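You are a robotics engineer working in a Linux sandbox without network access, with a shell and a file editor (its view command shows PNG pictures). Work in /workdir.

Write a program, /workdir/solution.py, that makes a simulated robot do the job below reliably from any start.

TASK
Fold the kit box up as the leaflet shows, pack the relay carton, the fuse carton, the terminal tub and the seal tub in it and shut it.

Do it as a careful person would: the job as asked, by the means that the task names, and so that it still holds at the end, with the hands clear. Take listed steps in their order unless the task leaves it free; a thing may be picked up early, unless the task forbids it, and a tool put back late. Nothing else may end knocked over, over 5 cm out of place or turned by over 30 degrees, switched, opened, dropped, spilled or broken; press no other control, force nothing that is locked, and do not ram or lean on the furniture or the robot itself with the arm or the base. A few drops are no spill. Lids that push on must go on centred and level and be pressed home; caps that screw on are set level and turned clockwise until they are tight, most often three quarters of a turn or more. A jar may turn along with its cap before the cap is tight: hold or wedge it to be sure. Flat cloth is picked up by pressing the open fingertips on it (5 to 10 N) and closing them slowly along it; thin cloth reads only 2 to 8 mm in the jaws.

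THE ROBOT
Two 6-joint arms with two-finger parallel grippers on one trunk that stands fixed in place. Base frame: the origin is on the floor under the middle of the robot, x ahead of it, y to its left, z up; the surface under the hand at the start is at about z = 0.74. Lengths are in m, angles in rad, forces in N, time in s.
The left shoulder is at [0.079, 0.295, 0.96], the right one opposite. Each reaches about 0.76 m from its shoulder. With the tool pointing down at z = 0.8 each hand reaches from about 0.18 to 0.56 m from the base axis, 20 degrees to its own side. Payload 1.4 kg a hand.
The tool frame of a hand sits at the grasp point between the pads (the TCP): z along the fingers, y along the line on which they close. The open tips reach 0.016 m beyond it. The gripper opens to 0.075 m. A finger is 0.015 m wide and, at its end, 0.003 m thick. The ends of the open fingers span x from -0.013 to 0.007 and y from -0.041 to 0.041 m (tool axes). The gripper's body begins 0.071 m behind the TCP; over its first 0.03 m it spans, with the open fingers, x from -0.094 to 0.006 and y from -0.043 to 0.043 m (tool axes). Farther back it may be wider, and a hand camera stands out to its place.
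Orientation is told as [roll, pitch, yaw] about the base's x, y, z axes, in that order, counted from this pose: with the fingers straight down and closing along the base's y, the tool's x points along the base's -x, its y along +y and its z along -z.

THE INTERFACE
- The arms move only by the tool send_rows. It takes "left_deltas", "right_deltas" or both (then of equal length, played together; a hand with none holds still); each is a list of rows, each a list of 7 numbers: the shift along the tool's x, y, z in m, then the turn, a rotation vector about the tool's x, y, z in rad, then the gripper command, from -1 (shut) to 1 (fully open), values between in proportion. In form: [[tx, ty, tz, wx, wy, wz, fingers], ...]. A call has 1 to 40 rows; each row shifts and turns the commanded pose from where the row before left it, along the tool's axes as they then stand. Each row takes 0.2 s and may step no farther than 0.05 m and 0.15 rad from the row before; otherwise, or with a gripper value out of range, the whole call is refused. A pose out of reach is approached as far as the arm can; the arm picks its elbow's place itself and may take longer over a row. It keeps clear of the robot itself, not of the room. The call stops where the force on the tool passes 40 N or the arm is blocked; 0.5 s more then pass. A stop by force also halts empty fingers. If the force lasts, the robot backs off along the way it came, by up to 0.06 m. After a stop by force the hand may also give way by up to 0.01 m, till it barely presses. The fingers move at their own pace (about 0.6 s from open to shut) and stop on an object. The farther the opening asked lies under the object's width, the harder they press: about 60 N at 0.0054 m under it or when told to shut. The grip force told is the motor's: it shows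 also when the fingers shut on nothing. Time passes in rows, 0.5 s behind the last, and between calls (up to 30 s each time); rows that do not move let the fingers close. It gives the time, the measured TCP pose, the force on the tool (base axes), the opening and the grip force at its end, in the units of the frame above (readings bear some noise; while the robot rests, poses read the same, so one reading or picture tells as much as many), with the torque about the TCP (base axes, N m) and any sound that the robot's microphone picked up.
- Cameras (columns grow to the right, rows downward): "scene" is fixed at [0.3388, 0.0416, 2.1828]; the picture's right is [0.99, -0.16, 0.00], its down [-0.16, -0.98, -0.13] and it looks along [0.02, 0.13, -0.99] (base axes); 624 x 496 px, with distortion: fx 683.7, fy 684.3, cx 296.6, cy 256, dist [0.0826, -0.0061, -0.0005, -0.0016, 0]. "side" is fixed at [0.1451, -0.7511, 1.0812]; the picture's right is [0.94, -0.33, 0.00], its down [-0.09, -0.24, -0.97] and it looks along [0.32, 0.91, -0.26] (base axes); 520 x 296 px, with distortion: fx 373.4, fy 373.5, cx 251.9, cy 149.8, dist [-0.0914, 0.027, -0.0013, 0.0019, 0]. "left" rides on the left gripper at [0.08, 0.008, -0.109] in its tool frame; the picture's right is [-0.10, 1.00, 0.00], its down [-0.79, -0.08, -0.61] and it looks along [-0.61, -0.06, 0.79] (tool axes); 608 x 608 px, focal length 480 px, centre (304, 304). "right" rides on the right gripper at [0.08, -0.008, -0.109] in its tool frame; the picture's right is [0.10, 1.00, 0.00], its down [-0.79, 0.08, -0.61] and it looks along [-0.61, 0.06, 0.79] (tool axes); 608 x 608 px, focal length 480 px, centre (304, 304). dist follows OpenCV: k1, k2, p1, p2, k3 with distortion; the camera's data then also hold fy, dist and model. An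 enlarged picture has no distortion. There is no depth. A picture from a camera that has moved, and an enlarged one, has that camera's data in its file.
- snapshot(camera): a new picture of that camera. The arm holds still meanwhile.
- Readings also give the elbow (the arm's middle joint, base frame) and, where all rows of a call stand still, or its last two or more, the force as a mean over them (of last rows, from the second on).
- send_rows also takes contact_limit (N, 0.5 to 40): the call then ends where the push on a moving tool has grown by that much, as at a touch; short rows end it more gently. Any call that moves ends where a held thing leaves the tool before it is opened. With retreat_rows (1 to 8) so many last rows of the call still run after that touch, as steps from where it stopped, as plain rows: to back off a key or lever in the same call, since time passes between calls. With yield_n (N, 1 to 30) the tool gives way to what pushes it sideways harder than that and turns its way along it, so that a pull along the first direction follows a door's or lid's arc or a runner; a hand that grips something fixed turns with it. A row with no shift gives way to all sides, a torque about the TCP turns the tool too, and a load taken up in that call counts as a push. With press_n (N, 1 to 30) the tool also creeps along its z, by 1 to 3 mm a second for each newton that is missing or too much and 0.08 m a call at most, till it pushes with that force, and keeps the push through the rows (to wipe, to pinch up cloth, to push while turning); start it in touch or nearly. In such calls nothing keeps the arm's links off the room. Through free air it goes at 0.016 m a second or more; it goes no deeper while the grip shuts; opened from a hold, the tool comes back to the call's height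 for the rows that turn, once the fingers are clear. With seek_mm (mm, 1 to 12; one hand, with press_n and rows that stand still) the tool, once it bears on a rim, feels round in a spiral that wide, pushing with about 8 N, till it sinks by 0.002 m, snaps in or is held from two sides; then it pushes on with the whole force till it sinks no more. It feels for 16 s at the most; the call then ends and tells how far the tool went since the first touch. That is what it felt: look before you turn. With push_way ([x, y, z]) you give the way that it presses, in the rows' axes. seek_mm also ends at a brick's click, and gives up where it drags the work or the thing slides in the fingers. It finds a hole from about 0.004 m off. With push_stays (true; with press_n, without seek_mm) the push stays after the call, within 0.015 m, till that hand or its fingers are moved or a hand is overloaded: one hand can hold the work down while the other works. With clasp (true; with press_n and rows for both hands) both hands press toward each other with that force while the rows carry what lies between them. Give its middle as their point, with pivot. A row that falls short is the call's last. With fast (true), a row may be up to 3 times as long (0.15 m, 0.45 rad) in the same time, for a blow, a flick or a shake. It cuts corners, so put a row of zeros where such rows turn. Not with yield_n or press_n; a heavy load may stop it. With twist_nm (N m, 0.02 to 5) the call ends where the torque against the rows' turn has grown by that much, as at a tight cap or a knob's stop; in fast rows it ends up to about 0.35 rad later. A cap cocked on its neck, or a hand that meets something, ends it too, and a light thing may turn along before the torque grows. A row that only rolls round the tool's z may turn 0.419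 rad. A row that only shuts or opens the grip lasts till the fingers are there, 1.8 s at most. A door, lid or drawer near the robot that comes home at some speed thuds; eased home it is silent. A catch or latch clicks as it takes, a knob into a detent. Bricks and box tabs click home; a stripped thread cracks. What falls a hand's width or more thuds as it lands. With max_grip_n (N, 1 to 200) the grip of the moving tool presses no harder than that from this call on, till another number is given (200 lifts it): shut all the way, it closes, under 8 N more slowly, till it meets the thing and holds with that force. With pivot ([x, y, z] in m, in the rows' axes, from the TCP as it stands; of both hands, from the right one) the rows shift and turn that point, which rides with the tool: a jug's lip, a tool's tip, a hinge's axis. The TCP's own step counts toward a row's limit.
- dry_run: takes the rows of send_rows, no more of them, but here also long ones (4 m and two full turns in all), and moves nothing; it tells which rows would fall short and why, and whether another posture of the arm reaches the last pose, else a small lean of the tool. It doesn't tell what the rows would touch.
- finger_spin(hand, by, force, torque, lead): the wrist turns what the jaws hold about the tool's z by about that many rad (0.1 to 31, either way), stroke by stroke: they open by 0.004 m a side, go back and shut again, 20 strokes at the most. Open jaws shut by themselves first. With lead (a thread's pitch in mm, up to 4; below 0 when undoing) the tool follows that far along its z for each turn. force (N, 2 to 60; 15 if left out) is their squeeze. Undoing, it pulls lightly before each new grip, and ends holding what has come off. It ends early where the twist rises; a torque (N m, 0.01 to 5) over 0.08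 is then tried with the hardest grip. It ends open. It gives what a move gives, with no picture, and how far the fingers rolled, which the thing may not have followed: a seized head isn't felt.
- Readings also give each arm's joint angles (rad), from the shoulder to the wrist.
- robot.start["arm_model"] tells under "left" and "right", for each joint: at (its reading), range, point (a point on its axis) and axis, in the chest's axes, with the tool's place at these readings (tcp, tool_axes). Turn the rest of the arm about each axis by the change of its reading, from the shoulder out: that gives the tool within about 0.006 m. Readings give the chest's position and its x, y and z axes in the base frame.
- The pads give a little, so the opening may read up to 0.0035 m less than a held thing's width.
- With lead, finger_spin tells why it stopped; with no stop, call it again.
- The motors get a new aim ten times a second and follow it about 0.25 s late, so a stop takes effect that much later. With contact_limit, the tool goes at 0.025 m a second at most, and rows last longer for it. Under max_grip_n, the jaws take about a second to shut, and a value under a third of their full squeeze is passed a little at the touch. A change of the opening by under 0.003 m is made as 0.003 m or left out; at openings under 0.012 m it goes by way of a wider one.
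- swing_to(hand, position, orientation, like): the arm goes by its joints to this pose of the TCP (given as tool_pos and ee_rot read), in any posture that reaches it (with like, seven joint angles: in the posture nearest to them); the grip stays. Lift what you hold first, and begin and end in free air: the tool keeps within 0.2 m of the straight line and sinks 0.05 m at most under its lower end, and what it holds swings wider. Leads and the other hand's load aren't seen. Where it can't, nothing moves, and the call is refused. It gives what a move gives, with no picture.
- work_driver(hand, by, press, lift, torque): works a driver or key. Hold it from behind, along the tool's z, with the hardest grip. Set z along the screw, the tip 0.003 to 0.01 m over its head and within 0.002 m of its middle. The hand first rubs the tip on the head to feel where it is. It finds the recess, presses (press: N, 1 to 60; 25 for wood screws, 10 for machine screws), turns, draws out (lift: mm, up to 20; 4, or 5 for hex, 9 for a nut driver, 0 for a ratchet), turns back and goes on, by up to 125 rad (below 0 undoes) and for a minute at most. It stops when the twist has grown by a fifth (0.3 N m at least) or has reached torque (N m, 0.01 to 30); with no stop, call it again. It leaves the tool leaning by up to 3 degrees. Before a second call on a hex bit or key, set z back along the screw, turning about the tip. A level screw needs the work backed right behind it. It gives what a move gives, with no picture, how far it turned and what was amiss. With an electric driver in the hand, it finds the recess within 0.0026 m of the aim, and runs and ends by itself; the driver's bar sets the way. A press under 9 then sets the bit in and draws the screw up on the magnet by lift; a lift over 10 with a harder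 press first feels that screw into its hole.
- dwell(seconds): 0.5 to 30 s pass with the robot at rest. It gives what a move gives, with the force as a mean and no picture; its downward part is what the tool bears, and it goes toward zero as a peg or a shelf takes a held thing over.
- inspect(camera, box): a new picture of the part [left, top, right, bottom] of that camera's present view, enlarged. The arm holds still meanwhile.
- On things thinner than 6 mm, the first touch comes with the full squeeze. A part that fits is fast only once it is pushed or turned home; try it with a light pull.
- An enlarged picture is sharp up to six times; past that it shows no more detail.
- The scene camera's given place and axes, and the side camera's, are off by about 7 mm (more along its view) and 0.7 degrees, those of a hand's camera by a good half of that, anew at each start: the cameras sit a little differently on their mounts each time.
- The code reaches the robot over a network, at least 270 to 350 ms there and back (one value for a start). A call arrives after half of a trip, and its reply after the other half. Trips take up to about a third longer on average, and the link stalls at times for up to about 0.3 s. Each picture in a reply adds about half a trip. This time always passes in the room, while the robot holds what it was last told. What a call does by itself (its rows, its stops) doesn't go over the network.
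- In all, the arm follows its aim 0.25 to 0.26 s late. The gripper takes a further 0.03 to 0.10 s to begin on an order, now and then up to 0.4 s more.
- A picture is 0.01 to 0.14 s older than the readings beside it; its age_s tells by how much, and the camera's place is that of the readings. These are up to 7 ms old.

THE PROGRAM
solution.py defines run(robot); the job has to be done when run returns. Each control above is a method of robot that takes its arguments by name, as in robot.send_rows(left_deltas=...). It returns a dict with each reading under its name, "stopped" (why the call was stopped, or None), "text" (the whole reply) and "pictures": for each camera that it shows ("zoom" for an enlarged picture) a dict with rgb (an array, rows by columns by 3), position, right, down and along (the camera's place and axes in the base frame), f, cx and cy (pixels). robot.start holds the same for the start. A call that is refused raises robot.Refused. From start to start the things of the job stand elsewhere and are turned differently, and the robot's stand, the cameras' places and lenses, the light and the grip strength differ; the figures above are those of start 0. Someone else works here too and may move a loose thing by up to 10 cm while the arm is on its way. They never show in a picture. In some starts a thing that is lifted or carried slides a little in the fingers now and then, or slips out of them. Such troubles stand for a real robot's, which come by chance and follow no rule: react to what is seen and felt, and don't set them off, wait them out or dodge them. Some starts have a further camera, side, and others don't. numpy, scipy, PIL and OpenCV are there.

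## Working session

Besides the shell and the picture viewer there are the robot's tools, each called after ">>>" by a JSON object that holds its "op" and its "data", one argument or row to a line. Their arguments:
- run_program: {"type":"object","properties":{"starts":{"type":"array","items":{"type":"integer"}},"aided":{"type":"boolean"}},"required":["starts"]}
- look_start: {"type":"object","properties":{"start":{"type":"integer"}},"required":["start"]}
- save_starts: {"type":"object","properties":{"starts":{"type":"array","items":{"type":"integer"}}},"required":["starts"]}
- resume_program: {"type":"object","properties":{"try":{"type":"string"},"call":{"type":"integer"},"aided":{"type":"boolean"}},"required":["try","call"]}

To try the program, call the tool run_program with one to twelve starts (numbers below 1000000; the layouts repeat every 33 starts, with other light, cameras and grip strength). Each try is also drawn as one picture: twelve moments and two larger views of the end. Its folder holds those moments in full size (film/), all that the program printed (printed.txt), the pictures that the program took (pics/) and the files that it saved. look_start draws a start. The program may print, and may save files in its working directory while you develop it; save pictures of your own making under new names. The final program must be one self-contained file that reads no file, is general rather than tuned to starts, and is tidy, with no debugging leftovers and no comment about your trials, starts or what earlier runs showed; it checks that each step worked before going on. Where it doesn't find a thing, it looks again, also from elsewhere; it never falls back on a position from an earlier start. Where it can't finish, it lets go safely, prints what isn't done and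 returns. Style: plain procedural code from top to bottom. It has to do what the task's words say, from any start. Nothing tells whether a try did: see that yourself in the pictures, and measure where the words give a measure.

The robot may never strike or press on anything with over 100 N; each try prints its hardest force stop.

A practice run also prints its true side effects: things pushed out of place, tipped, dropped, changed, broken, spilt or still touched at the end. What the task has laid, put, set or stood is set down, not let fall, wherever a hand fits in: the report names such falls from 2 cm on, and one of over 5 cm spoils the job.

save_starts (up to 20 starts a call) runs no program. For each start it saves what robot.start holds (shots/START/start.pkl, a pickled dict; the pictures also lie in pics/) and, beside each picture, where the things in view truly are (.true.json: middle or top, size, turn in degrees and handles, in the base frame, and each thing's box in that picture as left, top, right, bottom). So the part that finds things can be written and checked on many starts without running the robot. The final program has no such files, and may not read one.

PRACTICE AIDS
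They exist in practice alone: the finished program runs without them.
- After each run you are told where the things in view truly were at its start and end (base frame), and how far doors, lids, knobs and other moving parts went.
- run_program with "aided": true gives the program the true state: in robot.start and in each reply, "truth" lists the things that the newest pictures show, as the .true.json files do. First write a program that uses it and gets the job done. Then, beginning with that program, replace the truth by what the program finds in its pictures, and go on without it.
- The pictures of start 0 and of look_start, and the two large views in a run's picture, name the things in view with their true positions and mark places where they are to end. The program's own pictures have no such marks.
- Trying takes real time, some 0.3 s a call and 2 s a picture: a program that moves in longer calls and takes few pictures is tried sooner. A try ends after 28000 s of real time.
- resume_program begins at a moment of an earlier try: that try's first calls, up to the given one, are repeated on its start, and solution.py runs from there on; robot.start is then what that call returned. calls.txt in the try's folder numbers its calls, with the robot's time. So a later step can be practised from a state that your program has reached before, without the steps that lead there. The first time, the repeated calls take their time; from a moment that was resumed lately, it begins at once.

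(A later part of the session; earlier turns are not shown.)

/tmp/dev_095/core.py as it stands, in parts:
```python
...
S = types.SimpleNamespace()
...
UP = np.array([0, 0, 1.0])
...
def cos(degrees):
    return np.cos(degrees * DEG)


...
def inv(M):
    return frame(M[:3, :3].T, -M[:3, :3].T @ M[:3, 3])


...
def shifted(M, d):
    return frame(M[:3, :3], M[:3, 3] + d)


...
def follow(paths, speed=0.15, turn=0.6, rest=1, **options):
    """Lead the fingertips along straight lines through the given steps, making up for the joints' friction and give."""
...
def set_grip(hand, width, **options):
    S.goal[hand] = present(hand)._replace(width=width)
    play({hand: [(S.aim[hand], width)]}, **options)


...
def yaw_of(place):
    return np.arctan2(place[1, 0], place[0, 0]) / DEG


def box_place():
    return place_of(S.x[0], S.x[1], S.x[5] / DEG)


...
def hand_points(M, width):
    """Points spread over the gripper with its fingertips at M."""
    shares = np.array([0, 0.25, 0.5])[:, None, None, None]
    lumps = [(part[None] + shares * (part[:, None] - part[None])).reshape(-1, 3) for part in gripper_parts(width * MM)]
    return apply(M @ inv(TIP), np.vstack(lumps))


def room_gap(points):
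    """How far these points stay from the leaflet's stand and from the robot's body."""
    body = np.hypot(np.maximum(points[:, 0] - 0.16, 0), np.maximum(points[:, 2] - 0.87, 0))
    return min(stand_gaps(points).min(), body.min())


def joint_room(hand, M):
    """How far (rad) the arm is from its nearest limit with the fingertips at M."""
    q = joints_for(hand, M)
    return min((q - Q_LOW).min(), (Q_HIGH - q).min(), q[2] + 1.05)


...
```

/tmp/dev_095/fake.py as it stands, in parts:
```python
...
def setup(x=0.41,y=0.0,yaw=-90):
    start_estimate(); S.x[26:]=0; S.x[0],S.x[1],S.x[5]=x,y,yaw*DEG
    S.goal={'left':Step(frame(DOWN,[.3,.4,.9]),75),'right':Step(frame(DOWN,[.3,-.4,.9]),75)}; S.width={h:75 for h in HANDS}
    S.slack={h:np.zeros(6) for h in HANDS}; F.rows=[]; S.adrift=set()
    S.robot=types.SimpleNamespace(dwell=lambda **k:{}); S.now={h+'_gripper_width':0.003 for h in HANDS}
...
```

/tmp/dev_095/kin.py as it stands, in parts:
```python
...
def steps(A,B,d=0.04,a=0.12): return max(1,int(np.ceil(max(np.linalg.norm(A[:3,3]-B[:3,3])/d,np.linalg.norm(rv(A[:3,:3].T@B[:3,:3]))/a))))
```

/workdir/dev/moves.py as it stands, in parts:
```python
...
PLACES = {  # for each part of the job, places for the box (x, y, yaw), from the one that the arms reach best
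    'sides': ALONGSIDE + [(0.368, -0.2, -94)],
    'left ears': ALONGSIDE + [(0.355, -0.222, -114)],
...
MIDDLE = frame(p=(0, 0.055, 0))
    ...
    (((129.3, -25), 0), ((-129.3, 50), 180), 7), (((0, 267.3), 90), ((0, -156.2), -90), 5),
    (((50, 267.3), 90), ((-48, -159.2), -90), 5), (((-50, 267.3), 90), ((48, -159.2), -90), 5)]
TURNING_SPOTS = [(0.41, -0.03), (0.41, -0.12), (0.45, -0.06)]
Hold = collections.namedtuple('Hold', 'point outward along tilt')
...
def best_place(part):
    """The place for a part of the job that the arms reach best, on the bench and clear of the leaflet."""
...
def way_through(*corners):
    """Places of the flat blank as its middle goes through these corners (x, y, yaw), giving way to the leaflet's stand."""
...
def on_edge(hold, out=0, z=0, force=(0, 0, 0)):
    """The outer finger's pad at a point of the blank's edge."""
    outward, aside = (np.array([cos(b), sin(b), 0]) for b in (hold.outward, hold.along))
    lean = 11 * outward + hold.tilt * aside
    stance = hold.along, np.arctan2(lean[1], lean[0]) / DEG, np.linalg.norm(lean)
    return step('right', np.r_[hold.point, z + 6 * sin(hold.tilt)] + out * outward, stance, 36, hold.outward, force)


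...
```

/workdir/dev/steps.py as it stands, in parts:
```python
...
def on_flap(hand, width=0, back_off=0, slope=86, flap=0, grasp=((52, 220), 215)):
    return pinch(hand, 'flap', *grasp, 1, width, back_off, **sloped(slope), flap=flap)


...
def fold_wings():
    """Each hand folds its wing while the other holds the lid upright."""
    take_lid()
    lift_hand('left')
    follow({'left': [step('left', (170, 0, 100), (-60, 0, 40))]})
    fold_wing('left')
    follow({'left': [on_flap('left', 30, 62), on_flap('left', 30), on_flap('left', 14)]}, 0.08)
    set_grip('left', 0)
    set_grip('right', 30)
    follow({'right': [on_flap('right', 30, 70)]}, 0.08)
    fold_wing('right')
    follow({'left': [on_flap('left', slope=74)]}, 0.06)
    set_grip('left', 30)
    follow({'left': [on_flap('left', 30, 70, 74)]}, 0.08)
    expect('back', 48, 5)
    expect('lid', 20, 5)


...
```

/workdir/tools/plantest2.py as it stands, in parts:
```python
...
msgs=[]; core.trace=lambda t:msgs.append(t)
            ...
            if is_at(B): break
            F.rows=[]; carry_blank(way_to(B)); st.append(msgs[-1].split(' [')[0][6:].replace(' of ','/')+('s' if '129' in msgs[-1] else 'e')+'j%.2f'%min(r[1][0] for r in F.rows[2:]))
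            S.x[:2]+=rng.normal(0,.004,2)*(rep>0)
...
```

```bash
cd /workdir; cat > /tmp/c14.py <<'E'
import sys; sys.path.insert(0,'/workdir/dev'); sys.path.insert(0,'/workdir/tools')
from fake import *
import fitpose, moves
from moves import *
L=fitpose.LAY[14]; setup(0.354,-0.181,-135); S.stand,S.edge=L['stand'],L['edge']
B=best_place('sides')
A,Bc=((*(M @ MIDDLE)[:2, 3], yaw_of(M)) for M in (box_place(), B))
way=way_through(A,Bc); print([np.round([*M[:2,3]*1000,yaw_of(M)]).tolist() for M in way])
for hand,pts in (('left',[((-129.3,45),180),((-129.3,10),180),((-129.3,-25),180),((-129.3,-55),180),((-127.2,-80),180),((-103,-118),-90),((-48,-159.2),-90),((-72,-156.2),-90),((0,-156.2),-90)]),('right',[((129.3,50),0),((129.3,0),0),((129.3,-25),0),((50,267.3),90),((0,267.3),90),((-50,267.3),90)])):
  for point,outward in pts:
    along = min((outward - 90, outward + 90), key=lambda b: cos(b + yaw_of(way[0])))
    for tilt in (0,14,28):
        held=inv(box_place()) @ on_edge(Hold(point,outward,along,tilt)).pose
        print(hand,point,tilt,' '.join('%.2f/%.0f'%(joint_room(hand, shifted(W @ held, 0.03 * UP)),1000*room_gap(hand_points(W @ held, 36))) for W in way))
E
python /tmp/c14.py
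```

```text
[[354.0, -181.0, -135.0], [355.0, -183.0, -129.0], [355.0, -185.0, -123.0], [357.0, -188.0, -117.0], [359.0, -190.0, -112.0], [361.0, -194.0, -106.0], [364.0, -197.0, -100.0], [368.0, -200.0, -94.0]]
left (-129.3, 45) 0 -0.28/40 -0.28/30 -0.28/21 -0.28/13 -0.28/7 -0.28/5 -0.28/0 -0.28/0
left (-129.3, 45) 14 -0.28/29 -0.28/20 -0.28/13 -0.28/9 0.16/8 0.34/5 0.47/0 0.56/0
left (-129.3, 45) 28 0.28/16 0.46/13 0.59/8 0.69/9 0.78/7 0.85/3 0.90/0 0.93/2
left (-129.3, 10) 0 -0.28/21 -0.28/13 -0.28/10 -0.28/10 -0.28/10 -0.28/4 0.16/0 0.33/0
left (-129.3, 10) 14 -0.28/11 0.03/9 0.28/10 0.44/11 0.56/10 0.65/5 0.72/0 0.78/4
left (-129.3, 10) 28 0.65/4 0.77/8 0.86/11 0.94/10 1.00/8 1.04/12 1.07/21 1.09/33
left (-129.3, -25) 0 -0.28/6 -0.28/9 -0.28/14 0.03/9 0.26/9 0.41/6 0.53/0 0.61/7
left (-129.3, -25) 14 0.36/6 0.52/11 0.64/14 0.74/11 0.82/8 0.88/14 0.93/24 0.96/35
left (-129.3, -25) 28 0.92/8 1.01/12 1.09/13 1.15/19 1.15/28 1.12/40 1.08/40 1.05/29
left (-129.3, -55) 0 -0.28/9 0.07/8 0.31/12 0.46/11 0.58/8 0.65/12 0.70/23 0.74/34
left (-129.3, -55) 14 0.66/9 0.78/10 0.87/12 0.95/16 1.00/26 1.03/38 1.04/38 1.04/27
left (-129.3, -55) 28 1.11/13 1.19/18 1.19/28 1.15/40 1.11/39 1.07/23 1.03/10 0.99/0
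left (-127.2, -80) 0 0.25/9 0.44/10 0.54/15 0.61/12 0.67/21 0.73/33 0.77/45 0.80/37
left (-127.2, -80) 14 0.85/13 0.93/13 0.99/23 1.03/35 1.06/42 1.08/26 1.06/13 1.03/3
left (-127.2, -80) 28 1.24/22 1.21/34 1.15/48 1.11/34 1.08/15 1.03/0 0.98/0 0.94/0
left (-103, -118) 0 0.53/27 0.39/45 0.25/63 0.10/67 -0.05/62 -0.21/60 -0.36/57 -0.51/49
left (-103, -118) 14 0.44/50 0.29/60 0.15/54 -0.01/51 -0.16/49 -0.31/50 -0.46/52 -0.60/48
left (-103, -118) 28 0.34/50 0.18/45 0.02/42 -0.14/41 -0.29/42 -0.44/45 -0.57/51 -0.70/47
left (-48, -159.2) 0 0.38/24 0.23/16 0.08/10 -0.08/6 -0.23/5 -0.38/6 -0.53/7 -0.67/4
left (-48, -159.2) 14 0.28/0 0.12/0 -0.03/0 -0.19/0 -0.33/0 -0.48/0 -0.61/2 -0.74/3
left (-48, -159.2) 28 0.16/0 -0.01/0 -0.17/0 -0.32/0 -0.46/0 -0.59/0 -0.71/1 -0.82/2
left (-72, -156.2) 0 0.45/43 0.30/33 0.14/25 -0.02/20 -0.18/16 -0.34/15 -0.49/14 -0.64/8
left (-72, -156.2) 14 0.35/18 0.19/10 0.03/5 -0.13/2 -0.29/2 -0.43/4 -0.58/9 -0.71/7
left (-72, -156.2) 28 0.23/2 0.05/0 -0.11/0 -0.27/0 -0.42/0 -0.55/0 -0.68/8 -0.80/7
left (0, -156.2) 0 0.26/0 0.11/0 -0.03/0 -0.18/0 -0.32/0 -0.45/0 -0.58/2 -0.70/3
left (0, -156.2) 14 0.16/0 0.01/0 -0.13/0 -0.27/0 -0.41/0 -0.53/0 -0.65/0 -0.77/2
left (0, -156.2) 28 0.03/0 -0.12/0 -0.27/0 -0.40/0 -0.52/0 -0.64/0 -0.74/0 -0.84/2
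right (129.3, 50) 0 0.66/47 0.74/56 0.83/67 0.93/80 0.96/95 0.90/111 0.84/129 0.77/148
right (129.3, 50) 14 0.45/22 0.51/29 0.58/38 0.66/49 0.74/62 0.83/78 0.92/95 1.02/114
right (129.3, 50) 28 0.27/5 0.30/10 0.35/17 0.41/27 0.47/39 0.55/53 0.63/69 0.72/87
right (129.3, 0) 0 0.49/12 0.55/17 0.63/26 0.71/36 0.79/48 0.88/63 0.94/80 0.89/98
right (129.3, 0) 14 0.32/0 0.36/0 0.41/0 0.47/5 0.54/16 0.61/29 0.70/45 0.79/64
right (129.3, 0) 28 0.18/0 0.18/0 0.20/0 0.24/0 0.29/0 0.35/5 0.43/20 0.51/37
right (129.3, -25) 0 0.41/0 0.47/0 0.53/5 0.61/14 0.69/25 0.77/39 0.86/55 0.93/73
right (129.3, -25) 14 0.26/0 0.29/0 0.33/0 0.38/0 0.44/0 0.51/5 0.59/21 0.68/39
right (129.3, -25) 28 0.16/0 0.14/0 0.14/0 0.16/0 0.20/0 0.26/0 0.33/0 0.41/12
right (50, 267.3) 0 0.21/249 -0.04/229 -0.28/209 -0.28/189 -0.28/168 -0.28/147 -0.28/127 -0.28/98
right (50, 267.3) 14 0.47/244 0.35/252 0.15/232 -0.28/212 -0.28/192 -0.28/171 -0.28/149 -0.28/120
right (50, 267.3) 28 0.67/222 0.55/256 0.41/259 0.13/240 -0.28/220 -0.28/200 -0.28/176 -0.28/147
right (0, 267.3) 0 -0.28/208 -0.28/186 -0.28/164 -0.28/141 -0.28/119 -0.28/97 -0.28/77 -0.28/48
right (0, 267.3) 14 0.38/230 0.10/209 -0.28/187 -0.28/165 -0.28/143 -0.28/122 -0.28/99 -0.28/71
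right (0, 267.3) 28 0.65/254 0.51/233 0.26/213 -0.28/192 -0.28/171 -0.28/150 -0.28/126 -0.28/97
right (-50, 267.3) 0 -0.28/167 -0.28/142 -0.28/118 -0.28/93 -0.28/70 -0.28/48 -0.28/27 -0.28/0
right (-50, 267.3) 14 -0.28/189 -0.28/165 -0.28/141 -0.28/117 -0.28/94 -0.28/72 -0.28/49 -0.28/21
right (-50, 267.3) 28 0.48/213 0.25/190 -0.24/167 -0.28/144 -0.28/122 -0.28/101 -0.28/76 -0.28/47
```

```bash
cd /workdir; python - <<'E'
p='dev/moves.py'; s=open(p).read()
old="""(((-50, 267.3), 90), ((48, -159.2), -90), 5)]"""
new="""(((-50, 267.3), 90), ((48, -159.2), -90), 5),
    (((129.3, 25), 0), ((-127.2, -85), 180), 7)]"""
assert old in s; open(p,'w').write(s.replace(old,new))
p='dev/steps.py'; s=open(p).read()
old="""    follow({'left': [on_flap('left', slope=74)]}, 0.06)
    set_grip('left', 30)
    follow({'left': [on_flap('left', 30, 70, 74)]}, 0.08)
"""
new="""    set_grip('left', 40)
    follow({'left': [on_flap('left', 40, 70)]}, 0.06)
"""
assert old in s; open(p,'w').write(s.replace(old,new))
p='tools/plantest2.py'; s=open(p).read()
s=s.replace("('s' if '129' in msgs[-1] else 'e')","('N' if '127.2' in msgs[-1] else 's' if '129' in msgs[-1] else 'e')"); open(p,'w').write(s)
E
python tools/scan14.py 14 22 0 | grep -A3 wings; python tools/plantest2.py 10 14; python tools/plantest2.py 2 | grep N
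```

```text
== wings
14 [328. -48. -88.] j | stand | body | blank 0
22 [355. -50. -93.] j | stand | body | blank 0
0 [385.   0. -92.] j | stand | body | blank 68
14 4/8Nj0.52 3/5Nj0.77 3/3sj0.72 1s
14 STUCK (0.35 -0.18 -135) 0s
14 4/8Nj0.50 5/5sj0.72 1s
14 15/33ej0.32 6/13Nj0.71 4/8Nj0.84 5/5sj0.72 2s
14 4/8Nj0.54 3/5Nj0.79 3/3sj0.72 1s
14 4/8Nj0.52 3/5Nj0.78 3/3sj0.72 1s
14 4/8Nj0.56 5/5sj0.72 0s
14 4/8Nj0.50 2/5Nj0.76 4/4sj0.72 1s
14 4/8Nj0.49 5/5sj0.72 0s
14 2/8ej0.20 3/7Nj0.63 3/5Nj0.79 3/3sj0.72 1s
14 4/8Nj0.52 3/5Nj0.77 3/3sj0.72 1s
14 4/8Nj0.57 3/5Nj0.82 3/3sj0.73 0s
```

```bash
cd /workdir; sed -i "s/'sides': ALONGSIDE + \[(0.368, -0.2, -94)\]/'sides': ALONGSIDE + [(0.365, -0.212, -94)]/" dev/moves.py; python tools/scan14.py 14 | grep -A1 sides; python tools/plantest2.py 8 14; python /tmp/mv14.py 14 | cut -c1-200
```

```text
== sides
14 [ 365. -212.  -94.] j | stand | body | blank 57
14 4/8Nj0.52 5/5sj0.71 0s
14 4/8Nj0.53 5/5sj0.71 0s
14 STUCK (0.35 -0.18 -135) 0s
14 8/8sj0.39 2/2sj0.73 0s
14 5/8Nj0.52 4/4sj0.71 0s
14 4/8Nj0.52 5/5sj0.71 0s
14 4/8Nj0.52 3/5Nj0.78 3/3sj0.71 0s
14 4/8Nj0.56 5/5sj0.71 0s
14 sides front [ 365. -212.] [ 433. -189.] r:travel 223/0.61 r:take_w 223/0.91 r:move_b 226/0.91 r:shift_ 193/0.92 box[50 43 37 31 24] r:move_b 193/0.95 r:move_b 189/0.77 l:lift_h 49/0.78 l:travel 37/
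14 front lid [ 433. -189.] [ 323. -171.] r:travel 189/0.53 r:take_w 189/0.87 r:move_b 193/0.95 r:shift_ 193/0.73 box[25 25 26 26 27] r:move_b 198/0.73 r:move_b 195/0.73 l:lift_h 37/0.97 l:travel 37/0.
14 lid wings [ 323. -171.] [328. -48.] r:travel 199/0.72 r:take_w 195/0.73 r:move_b 198/0.73 r:shift_ 78/0.73 box[20 21 19 19 19] r:move_b 76/0.99 r:move_b 76/0.84 l:lift_h 65/0.76 l:travel 65/0.76 r:
14 wings shut [328. -48.] [ 365. -143.] r:travel 86/0.79 r:take_w 76/0.95 r:move_b 76/0.99 r:shift_ 78/0.84 box[10 11 10 11 26] r:move_b 157/0.95 r:move_b 153/0.86 l:lift_h 100/0.88 l:travel 39/0.71 r
```

>>> {"op": "run_program", "data": {
  "starts": [146,179,278,231,240],
  "aided": true
}}

```text
start 146: the program ran to its end; ended at 68 s after 37 calls; force stops 0; side effects: none; picture: runs/096_start146/film.png
truly, at the start (base frame, m): kit box middle [0.354, -0.181, 0.741], turned -135.0 degrees; relay carton middle [0.291, 0.042, 0.755], turned -63.0 degrees; kit box inside top [0.355, -0.182, 0.743], turned -135.0 degrees; fuse carton middle [0.31, 0.263, 0.75], turned 76.0 degrees; terminal tub middle [0.287, -0.4, 0.753], turned 173.0 degrees; seal tub middle [0.253, -0.337, 0.751], turned -109.0 degrees; kit box right side middle [0.278, -0.258, 0.741], turned to 0.0 degrees (shut 90.0, open 0.0); kit box right back ear middle [0.341, -0.319, 0.741], turned to 0.0 degrees (shut 90.0, open 0.0); kit box right front ear middle [0.214, -0.194, 0.741], turned to -0.0 degrees (shut 90.0, open 0.0); kit box back wall middle [0.417, -0.243, 0.741], turned to -0.0 degrees (shut 90.0, open 0.0); kit box right lid wing middle [0.409, -0.372, 0.741], turned to 0.0 degrees (shut 90.0, open 0.0); kit box front wall middle [0.291, -0.119, 0.741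], turned to -0.0 degrees (shut 90.0, open 0.0); leaflet middle [0.558, 0.169, 0.873], turned -99.0 degrees; kit box wall top middle [0.273, -0.101, 0.741], turned to -0.0 degrees (shut 90.0, open 0.0); kit box inner wall middle [0.256, -0.084, 0.741], turned to 0.0 degrees (shut 90.0, open 0.0); kit box lid middle [0.476, -0.301, 0.741], turned to -0.0 degrees (shut 90.0, open 0.0)
truly, at the end (base frame, m): kit box middle [0.354, -0.181, 0.741], turned -135.0 degrees; relay carton middle [0.291, 0.042, 0.755], turned -63.0 degrees; kit box inside top [0.355, -0.182, 0.743], turned -135.0 degrees; fuse carton middle [0.31, 0.263, 0.75], turned 76.0 degrees; terminal tub middle [0.287, -0.4, 0.753], turned 173.0 degrees; seal tub middle [0.253, -0.337, 0.751], turned -109.0 degrees; kit box right side middle [0.278, -0.258, 0.741], turned to 0.0 degrees (shut 90.0, open 0.0); kit box right front ear middle [0.214, -0.194, 0.741], turned to -0.0 degrees (shut 90.0, open 0.0); kit box right back ear middle [0.341, -0.319, 0.741], turned to 0.0 degrees (shut 90.0, open 0.0); kit box right lid wing middle [0.409, -0.372, 0.741], turned to 0.0 degrees (shut 90.0, open 0.0); kit box front wall middle [0.291, -0.119, 0.741], turned to -0.0 degrees (shut 90.0, open 0.0); kit box back wall middle [0.417, -0.243, 0.741], turned to -0.0 degrees (shut 90.0, open 0.0); kit box wall top middle [0.273, -0.101, 0.741], turned to -0.0 degrees (shut 90.0, open 0.0); kit box inner wall middle [0.256, -0.084, 0.741], turned to 0.0 degrees (shut 90.0, open 0.0); kit box lid middle [0.476, -0.301, 0.741], turned to -0.0 degrees (shut 90.0, open 0.0); kit box left side middle [0.43, -0.104, 0.741], turned to 0.0 degrees (shut 90.0, open 0.0)
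truly, parts that move: kit box right side turns from 90 (shut) to 0 (open) degrees: 0 at the start, 0 to 0 on the way, 0 at the end; kit box right back ear turns from 90 (shut) to 0 (open) degrees: 0 at the start, 0 to 0 on the way, 0 at the end; kit box right front ear turns from 90 (shut) to 0 (open) degrees: -0 at the start, -0 to -0 on the way, -0 at the end; kit box back wall turns from 90 (shut) to 0 (open) degrees: -0 at the start, -0 to -0 on the way, -0 at the end; kit box right lid wing turns from 90 (shut) to 0 (open) degrees: 0 at the start, 0 to 0 on the way, 0 at the end; kit box front wall turns from 90 (shut) to 0 (open) degrees: -0 at the start, -0 to -0 on the way, -0 at the end; kit box wall top turns from 90 (shut) to 0 (open) degrees: -0 at the start, -0 to -0 on the way, -0 at the end; kit box inner wall turns from 90 (shut) to 0 (open) degrees: 0 at the start, 0 to 0 on the way, 0 at the end
UNFINISHED the blank could not be brought within reach

start 179: the program ran to its end; ended at 539 s after 271 calls; force stops 0; side effects: none; picture: runs/096_start179/film.png
truly, at the start (base frame, m): kit box middle [0.354, -0.181, 0.741], turned -135.0 degrees; relay carton middle [0.291, 0.042, 0.755], turned -63.0 degrees; kit box inside top [0.355, -0.182, 0.743], turned -135.0 degrees; fuse carton middle [0.31, 0.263, 0.75], turned 76.0 degrees; terminal tub middle [0.287, -0.4, 0.753], turned 173.0 degrees; seal tub middle [0.253, -0.337, 0.751], turned -109.0 degrees; kit box right side middle [0.278, -0.258, 0.741], turned to 0.0 degrees (shut 90.0, open 0.0); kit box right back ear middle [0.341, -0.319, 0.741], turned to 0.0 degrees (shut 90.0, open 0.0); kit box inner wall middle [0.256, -0.084, 0.741], turned to 0.0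 degrees (shut 90.0, open 0.0); kit box left front ear middle [0.365, -0.04, 0.741], turned to -0.0 degrees (shut 90.0, open 0.0); kit box wall top middle [0.273, -0.101, 0.741], turned to -0.0 degrees (shut 90.0, open 0.0); kit box front wall middle [0.291, -0.119, 0.741], turned to -0.0 degrees (shut 90.0, open 0.0); kit box right front ear middle [0.214, -0.194, 0.741], turned to -0.0 degrees (shut 90.0, open 0.0); kit box right lid wing middle [0.409, -0.372, 0.741], turned to 0.0 degrees (shut 90.0, open 0.0); kit box back wall middle [0.417, -0.243, 0.741], turned to -0.0 degrees (shut 90.0, open 0.0); kit box left side middle [0.43, -0.104, 0.741], turned to 0.0 degrees (shut 90.0, open 0.0)
truly, at the end (base frame, m): kit box middle [0.371, -0.207, 0.741], turned -93.0 degrees; relay carton middle [0.399, 0.329, 0.755], turned 5.0 degrees; kit box inside top [0.373, -0.207, 0.743], turned -93.0 degrees; fuse carton middle [0.31, 0.263, 0.75], turned 76.0 degrees; terminal tub middle [0.38, -0.601, 0.753], turned -137.0 degrees; seal tub middle [0.306, -0.581, 0.751], turned -128.0 degrees; kit box right front ear middle [0.275, -0.31, 0.742], turned to 0.0 degrees (shut 90.0, open 0.0); kit box inner wall middle [0.234, -0.2, 0.742], turned to -0.0 degrees (shut 90.0, open 0.0); kit box wall top middle [0.258, -0.201, 0.742], turned to -0.0 degrees (shut 90.0, open 0.0); kit box front wall middle [0.283, -0.203, 0.742], turned to 0.0 degrees (shut 90.0, open 0.0); kit box right side middle [0.366, -0.315, 0.742], turned to 0.1 degrees (shut 90.0, open 0.0); kit box left front ear middle [0.287, -0.095, 0.742], turned to 0.1 degrees (shut 90.0, open 0.0); kit box right back ear middle [0.453, -0.32, 0.742], turned to 0.1 degrees (shut 90.0, open 0.0); kit box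 left side middle [0.377, -0.099, 0.742], turned to 0.1 degrees (shut 90.0, open 0.0); kit box back wall middle [0.459, -0.212, 0.741], turned to 0.0 degrees (shut 90.0, open 0.0); kit box left back ear middle [0.465, -0.104, 0.742], turned to 0.6 degrees (shut 90.0, open 0.0)
truly, parts that move: kit box right side turns from 90 (shut) to 0 (open) degrees: 0 at the start, -0.1 to 0.1 on the way, 0.1 at the end; kit box right back ear turns from 90 (shut) to 0 (open) degrees: 0 at the start, 0 to 0.1 on the way, 0.1 at the end; kit box inner wall turns from 90 (shut) to 0 (open) degrees: 0 at the start, 0 to 0 on the way, -0 at the end; kit box left front ear turns from 90 (shut) to 0 (open) degrees: -0 at the start, -0 to 1.2 on the way, 0.1 at the end; kit box wall top turns from 90 (shut) to 0 (open) degrees: -0 at the start, -0 to -0 on the way, -0 at the end; kit box front wall turns from 90 (shut) to 0 (open) degrees: -0 at the start, -0 to -0 on the way, 0 at the end; kit box right front ear turns from 90 (shut) to 0 (open) degrees: -0 at the start, -0 to -0 on the way, 0 at the end; kit box right lid wing turns from 90 (shut) to 0 (open) degrees: 0 at the start, 0 to 0 on the way, 0 at the end
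UNFINISHED raising the right wall did not work

start 278: the program ran to its end; ended at 470 s after 261 calls; force stops 0; side effects: none; picture: runs/096_start278/film.png
truly, at the start (base frame, m): kit box middle [0.354, -0.181, 0.741], turned -135.0 degrees; relay carton middle [0.291, 0.042, 0.755], turned -63.0 degrees; kit box inside top [0.355, -0.182, 0.743], turned -135.0 degrees; fuse carton middle [0.31, 0.263, 0.75], turned 76.0 degrees; terminal tub middle [0.287, -0.4, 0.753], turned 173.0 degrees; seal tub middle [0.253, -0.337, 0.751], turned -109.0 degrees; kit box right back ear middle [0.341, -0.319, 0.741], turned to 0.0 degrees (shut 90.0, open 0.0); kit box inner wall middle [0.256, -0.084, 0.741], turned to 0.0 degrees (shut 90.0, open 0.0); kit box right lid wing middle [0.409, -0.373, 0.741], turned to 0.0 degrees (shut 90.0, open 0.0); kit box wall top middle [0.273, -0.101, 0.741], turned to -0.0 degrees (shut 90.0, open 0.0); kit box left front ear middle [0.365, -0.04, 0.741], turned to -0.0 degrees (shut 90.0, open 0.0); kit box front wall middle [0.291, -0.119, 0.741], turned to -0.0 degrees (shut 90.0, open 0.0); kit box right side middle [0.278, -0.258, 0.741], turned to 0.0 degrees (shut 90.0, open 0.0); kit box back wall middle [0.417, -0.243, 0.741], turned to -0.0 degrees (shut 90.0, open 0.0); kit box lid middle [0.476, -0.301, 0.741], turned to -0.0 degrees (shut 90.0, open 0.0); kit box left side middle [0.43, -0.104, 0.741], turned to 0.0 degrees (shut 90.0, open 0.0)
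truly, at the end (base frame, m): kit box middle [0.363, -0.197, 0.742], turned -94.0 degrees; relay carton middle [0.391, 0.32, 0.755], turned 2.0 degrees; kit box inside top [0.365, -0.197, 0.743], turned -94.0 degrees; fuse carton middle [0.31, 0.263, 0.75], turned 76.0 degrees; terminal tub middle [0.27, -0.63, 0.753], turned -163.0 degrees; seal tub middle [0.284, -0.556, 0.751], turned 109.0 degrees; kit box right front ear middle [0.266, -0.299, 0.742], turned to 0.0 degrees (shut 90.0, open 0.0); kit box inner wall middle [0.226, -0.188, 0.742], turned to -0.0 degrees (shut 90.0, open 0.0); kit box wall top middle [0.25, -0.19, 0.742], turned to -0.0 degrees (shut 90.0, open 0.0); kit box front wall middle [0.275, -0.191, 0.742], turned to 0.0 degrees (shut 90.0, open 0.0); kit box right side middle [0.356, -0.305, 0.742], turned to 0.0 degrees (shut 90.0, open 0.0); kit box left front ear middle [0.28, -0.083, 0.742], turned to 1.1 degrees (shut 90.0, open 0.0); kit box right back ear middle [0.443, -0.311, 0.742], turned to 0.4 degrees (shut 90.0, open 0.0); kit box back wall middle [0.451, -0.203, 0.742], turned to -0.0 degrees (shut 90.0, open 0.0); kit box left side middle [0.37, -0.089, 0.742], turned to 0.0 degrees (shut 90.0, open 0.0); kit box left back ear middle [0.457, -0.095, 0.742], turned to 0.0 degrees (shut 90.0, open 0.0)
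truly, parts that move: kit box right back ear turns from 90 (shut) to 0 (open) degrees: 0 at the start, 0 to 0.4 on the way, 0.4 at the end; kit box inner wall turns from 90 (shut) to 0 (open) degrees: 0 at the start, 0 to 0 on the way, -0 at the end; kit box right lid wing turns from 90 (shut) to 0 (open) degrees: 0 at the start, 0 to 0.1 on the way, 0.1 at the end; kit box wall top turns from 90 (shut) to 0 (open) degrees: -0 at the start, -0 to -0 on the way, -0 at the end; kit box left front ear turns from 90 (shut) to 0 (open) degrees: -0 at the start, -0 to 1.2 on the way, 1.1 at the end; kit box front wall turns from 90 (shut) to 0 (open) degrees: -0 at the start, -0.1 to -0 on the way, 0 at the end; kit box right side turns from 90 (shut) to 0 (open) degrees: 0 at the start, -0.1 to 0 on the way, 0 at the end; kit box back wall turns from 90 (shut) to 0 (open) degrees: -0 at the start, -0.3 to -0 on the way, -0 at the end
UNFINISHED raising the right wall did not work

start 231: the program ran to its end; ended at 1483 s after 628 calls; force stops 1, the hardest at 40 N; side effects: none; picture: runs/096_start231/film.png
truly, at the start (base frame, m): kit box middle [0.438, 0.017, 0.741], turned -58.0 degrees; relay carton middle [0.48, 0.281, 0.755], turned 88.0 degrees; kit box inside top [0.44, 0.018, 0.743], turned -58.0 degrees; fuse carton middle [0.291, 0.241, 0.75], turned 20.0 degrees; terminal tub middle [0.332, -0.215, 0.753], turned -144.0 degrees; seal tub middle [0.605, -0.096, 0.751], turned 133.0 degrees; kit box left side middle [0.382, 0.109, 0.741], turned to 0.0 degrees (shut 90.0, open 0.0); kit box left back ear middle [0.456, 0.155, 0.741], turned to 0.0 degrees (shut 90.0, open 0.0); kit box left front ear middle [0.305, 0.062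, 0.741], turned to -0.0 degrees (shut 90.0, open 0.0); kit box inner wall middle [0.321, -0.055, 0.741], turned to 0.0 degrees (shut 90.0, open 0.0); kit box left lid wing middle [0.535, 0.192, 0.741], turned to 0.0 degrees (shut 90.0, open 0.0); kit box back wall middle [0.514, 0.063, 0.741], turned to -0.0 degrees (shut 90.0, open 0.0); kit box wall top middle [0.342, -0.042, 0.741], turned to -0.0 degrees (shut 90.0, open 0.0); kit box front wall middle [0.363, -0.029, 0.741], turned to -0.0 degrees (shut 90.0, open 0.0); kit box lid middle [0.584, 0.107, 0.741], turned to -0.0 degrees (shut 90.0, open 0.0); kit box right front ear middle [0.418, -0.122, 0.741], turned to -0.0 degrees (shut 90.0, open 0.0)
truly, at the end (base frame, m): kit box middle [0.306, 0.0, 0.741], turned -118.0 degrees; relay carton middle [0.346, 0.024, 0.758], turned 62.0 degrees; kit box inside top [0.308, -0.001, 0.743], turned -118.0 degrees; fuse carton middle [0.304, 0.045, 0.753], turned -122.0 degrees; terminal tub middle [0.302, -0.049, 0.756], turned 85.0 degrees; seal tub middle [0.275, -0.007, 0.754], turned -74.0 degrees; kit box right lid wing middle [0.349, -0.114, 0.822], turned to 96.1 degrees (shut 90.0, open 0.0); kit box left front ear middle [0.278, 0.082, 0.764], turned to 89.8 degrees (shut 90.0, open 0.0); kit box right side middle [0.265, -0.077, 0.763], turned to 88.3 degrees (shut 90.0, open 0.0); kit box right back ear middle [0.332, -0.085, 0.764], turned to 91.2 degrees (shut 90.0, open 0.0); kit box wall top middle [0.25, 0.029, 0.785], turned to 78.0 degrees (shut 90.0, open 0.0); kit box left side middle [0.347, 0.077, 0.763], turned to 88.3 degrees (shut 90.0, open 0.0); kit box lid flap middle [0.388, -0.044, 0.886], turned to 71.5 degrees (shut 90.0, open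 0.0); kit box front wall middle [0.247, 0.031, 0.763], turned to 89.5 degrees (shut 90.0, open 0.0); kit box inner wall middle [0.253, 0.028, 0.765], turned to 100.9 degrees (shut 90.0, open 0.0); kit box right front ear middle [0.222, -0.024, 0.764], turned to 89.8 degrees (shut 90.0, open 0.0)
truly, parts that move: kit box left side turns from 90 (shut) to 0 (open) degrees: 0 at the start, 0 to 143.2 on the way, 88.3 at the end; kit box left back ear turns from 90 (shut) to 0 (open) degrees: 0 at the start, -20.3 to 155.3 on the way, 91.3 at the end; kit box left front ear turns from 90 (shut) to 0 (open) degrees: -0 at the start, -20.3 to 142.3 on the way, 89.8 at the end; kit box inner wall turns from 90 (shut) to 0 (open) degrees: 0 at the start, 0 to 111.4 on the way, 100.9 at the end; kit box left lid wing turns from 90 (shut) to 0 (open) degrees: 0 at the start, 0 to 165.7 on the way, 88.8 at the end; kit box back wall turns from 90 (shut) to 0 (open) degrees: -0 at the start, -0.5 to 90.6 on the way, 21.8 at the end; kit box wall top turns from 90 (shut) to 0 (open) degrees: -0 at the start, -0 to 97.3 on the way, 78 at the end; kit box front wall turns from 90 (shut) to 0 (open) degrees: -0 at the start, -0 to 92 on the way, 89.5 at the end
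UNFINISHED shutting the lid did not work

start 240: the program ran to its end; ended at 1249 s after 528 calls; force stops 0; side effects: none; picture: runs/096_start240/film.png
truly, at the start (base frame, m): kit box middle [0.389, -0.026, 0.741], turned 170.0 degrees; relay carton middle [0.49, 0.198, 0.755], turned -10.0 degrees; kit box inside top [0.388, -0.028, 0.743], turned 170.0 degrees; fuse carton middle [0.403, 0.29, 0.75], turned 152.0 degrees; terminal tub middle [0.491, -0.348, 0.753], turned -97.0 degrees; seal tub middle [0.296, -0.348, 0.751], turned 108.0 degrees; kit box right front ear middle [0.299, 0.082, 0.741], turned to -0.0 degrees (shut 90.0, open 0.0); kit box right side middle [0.282, -0.007, 0.741], turned to 0.0 degrees (shut 90.0, open 0.0); kit box front wall middle [0.404, 0.06, 0.741], turned to -0.0 degrees (shut 90.0, open 0.0); kit box wall top middle [0.409, 0.085, 0.741], turned to -0.0 degrees (shut 90.0, open 0.0); kit box right back ear middle [0.267, -0.093, 0.741], turned to 0.0 degrees (shut 90.0, open 0.0); kit box inner wall middle [0.413, 0.109, 0.741], turned to 0.0 degrees (shut 90.0, open 0.0); kit box right lid wing middle [0.261, -0.18, 0.741], turned to 0.0 degrees (shut 90.0, open 0.0); kit box lid middle [0.358, -0.195, 0.741], turned to -0.0 degrees (shut 90.0, open 0.0); kit box back wall middle [0.373, -0.113, 0.741], turned to -0.0 degrees (shut 90.0, open 0.0); kit box lid flap middle [0.344, -0.272, 0.741], turned to 0.0 degrees (shut 90.0, open 0.0)
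truly, at the end (base frame, m): kit box middle [0.383, 0.002, 0.741], turned -91.0 degrees; relay carton middle [0.405, 0.04, 0.758], turned -91.0 degrees; kit box inside top [0.385, 0.002, 0.743], turned -91.0 degrees; fuse carton middle [0.357, 0.036, 0.753], turned 89.0 degrees; terminal tub middle [0.402, -0.046, 0.756], turned -178.0 degrees; seal tub middle [0.359, -0.02, 0.754], turned 18.0 degrees; kit box left front ear middle [0.321, 0.062, 0.763], turned to 89.5 degrees (shut 90.0, open 0.0); kit box right front ear middle [0.319, -0.057, 0.763], turned to 89.5 degrees (shut 90.0, open 0.0); kit box left side middle [0.384, 0.089, 0.763], turned to 89.1 degrees (shut 90.0, open 0.0); kit box left lid wing middle [0.389, 0.082, 0.768], turned to 96.5 degrees (shut 90.0, open 0.0); kit box right side middle [0.383, -0.085, 0.763], turned to 89.1 degrees (shut 90.0, open 0.0); kit box right lid wing middle [0.387, -0.078, 0.768], turned to 96.5 degrees (shut 90.0, open 0.0); kit box wall top middle [0.32, 0.002, 0.785], turned to 79.6 degrees (shut 90.0, open 0.0); kit box front wall middle [0.317, 0.002, 0.763], turned to 89.4 degrees (shut 90.0, open 0.0); kit box inner wall middle [0.324, 0.002, 0.765], turned to 99.3 degrees (shut 90.0, open 0.0); kit box lid flap middle [0.328, 0.002, 0.767], turned to 86.4 degrees (shut 90.0, open 0.0)
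truly, parts that move: kit box right front ear turns from 90 (shut) to 0 (open) degrees: -0 at the start, -22.4 to 143.8 on the way, 89.5 at the end; kit box right side turns from 90 (shut) to 0 (open) degrees: 0 at the start, 0 to 144 on the way, 89.1 at the end; kit box front wall turns from 90 (shut) to 0 (open) degrees: -0 at the start, -0.1 to 91.7 on the way, 89.4 at the end; kit box wall top turns from 90 (shut) to 0 (open) degrees: -0 at the start, -0 to 98.3 on the way, 79.6 at the end; kit box right back ear turns from 90 (shut) to 0 (open) degrees: 0 at the start, -22.4 to 156.7 on the way, 89.5 at the end; kit box inner wall turns from 90 (shut) to 0 (open) degrees: 0 at the start, 0 to 109.1 on the way, 99.3 at the end; kit box right lid wing turns from 90 (shut) to 0 (open) degrees: 0 at the start, 0 to 163.6 on the way, 96.5 at the end; kit box lid turns from 90 (shut) to 0 (open) degrees: -0 at the start, -0 to 93.1 on the way, 93.1 at the end
done  | rside=89 lside=89 rfe=90 lfe=90 front=89 top=80 inner=99 rwing=96 lwing=96 flap=86 (383 2 741 y-91 t0)
```

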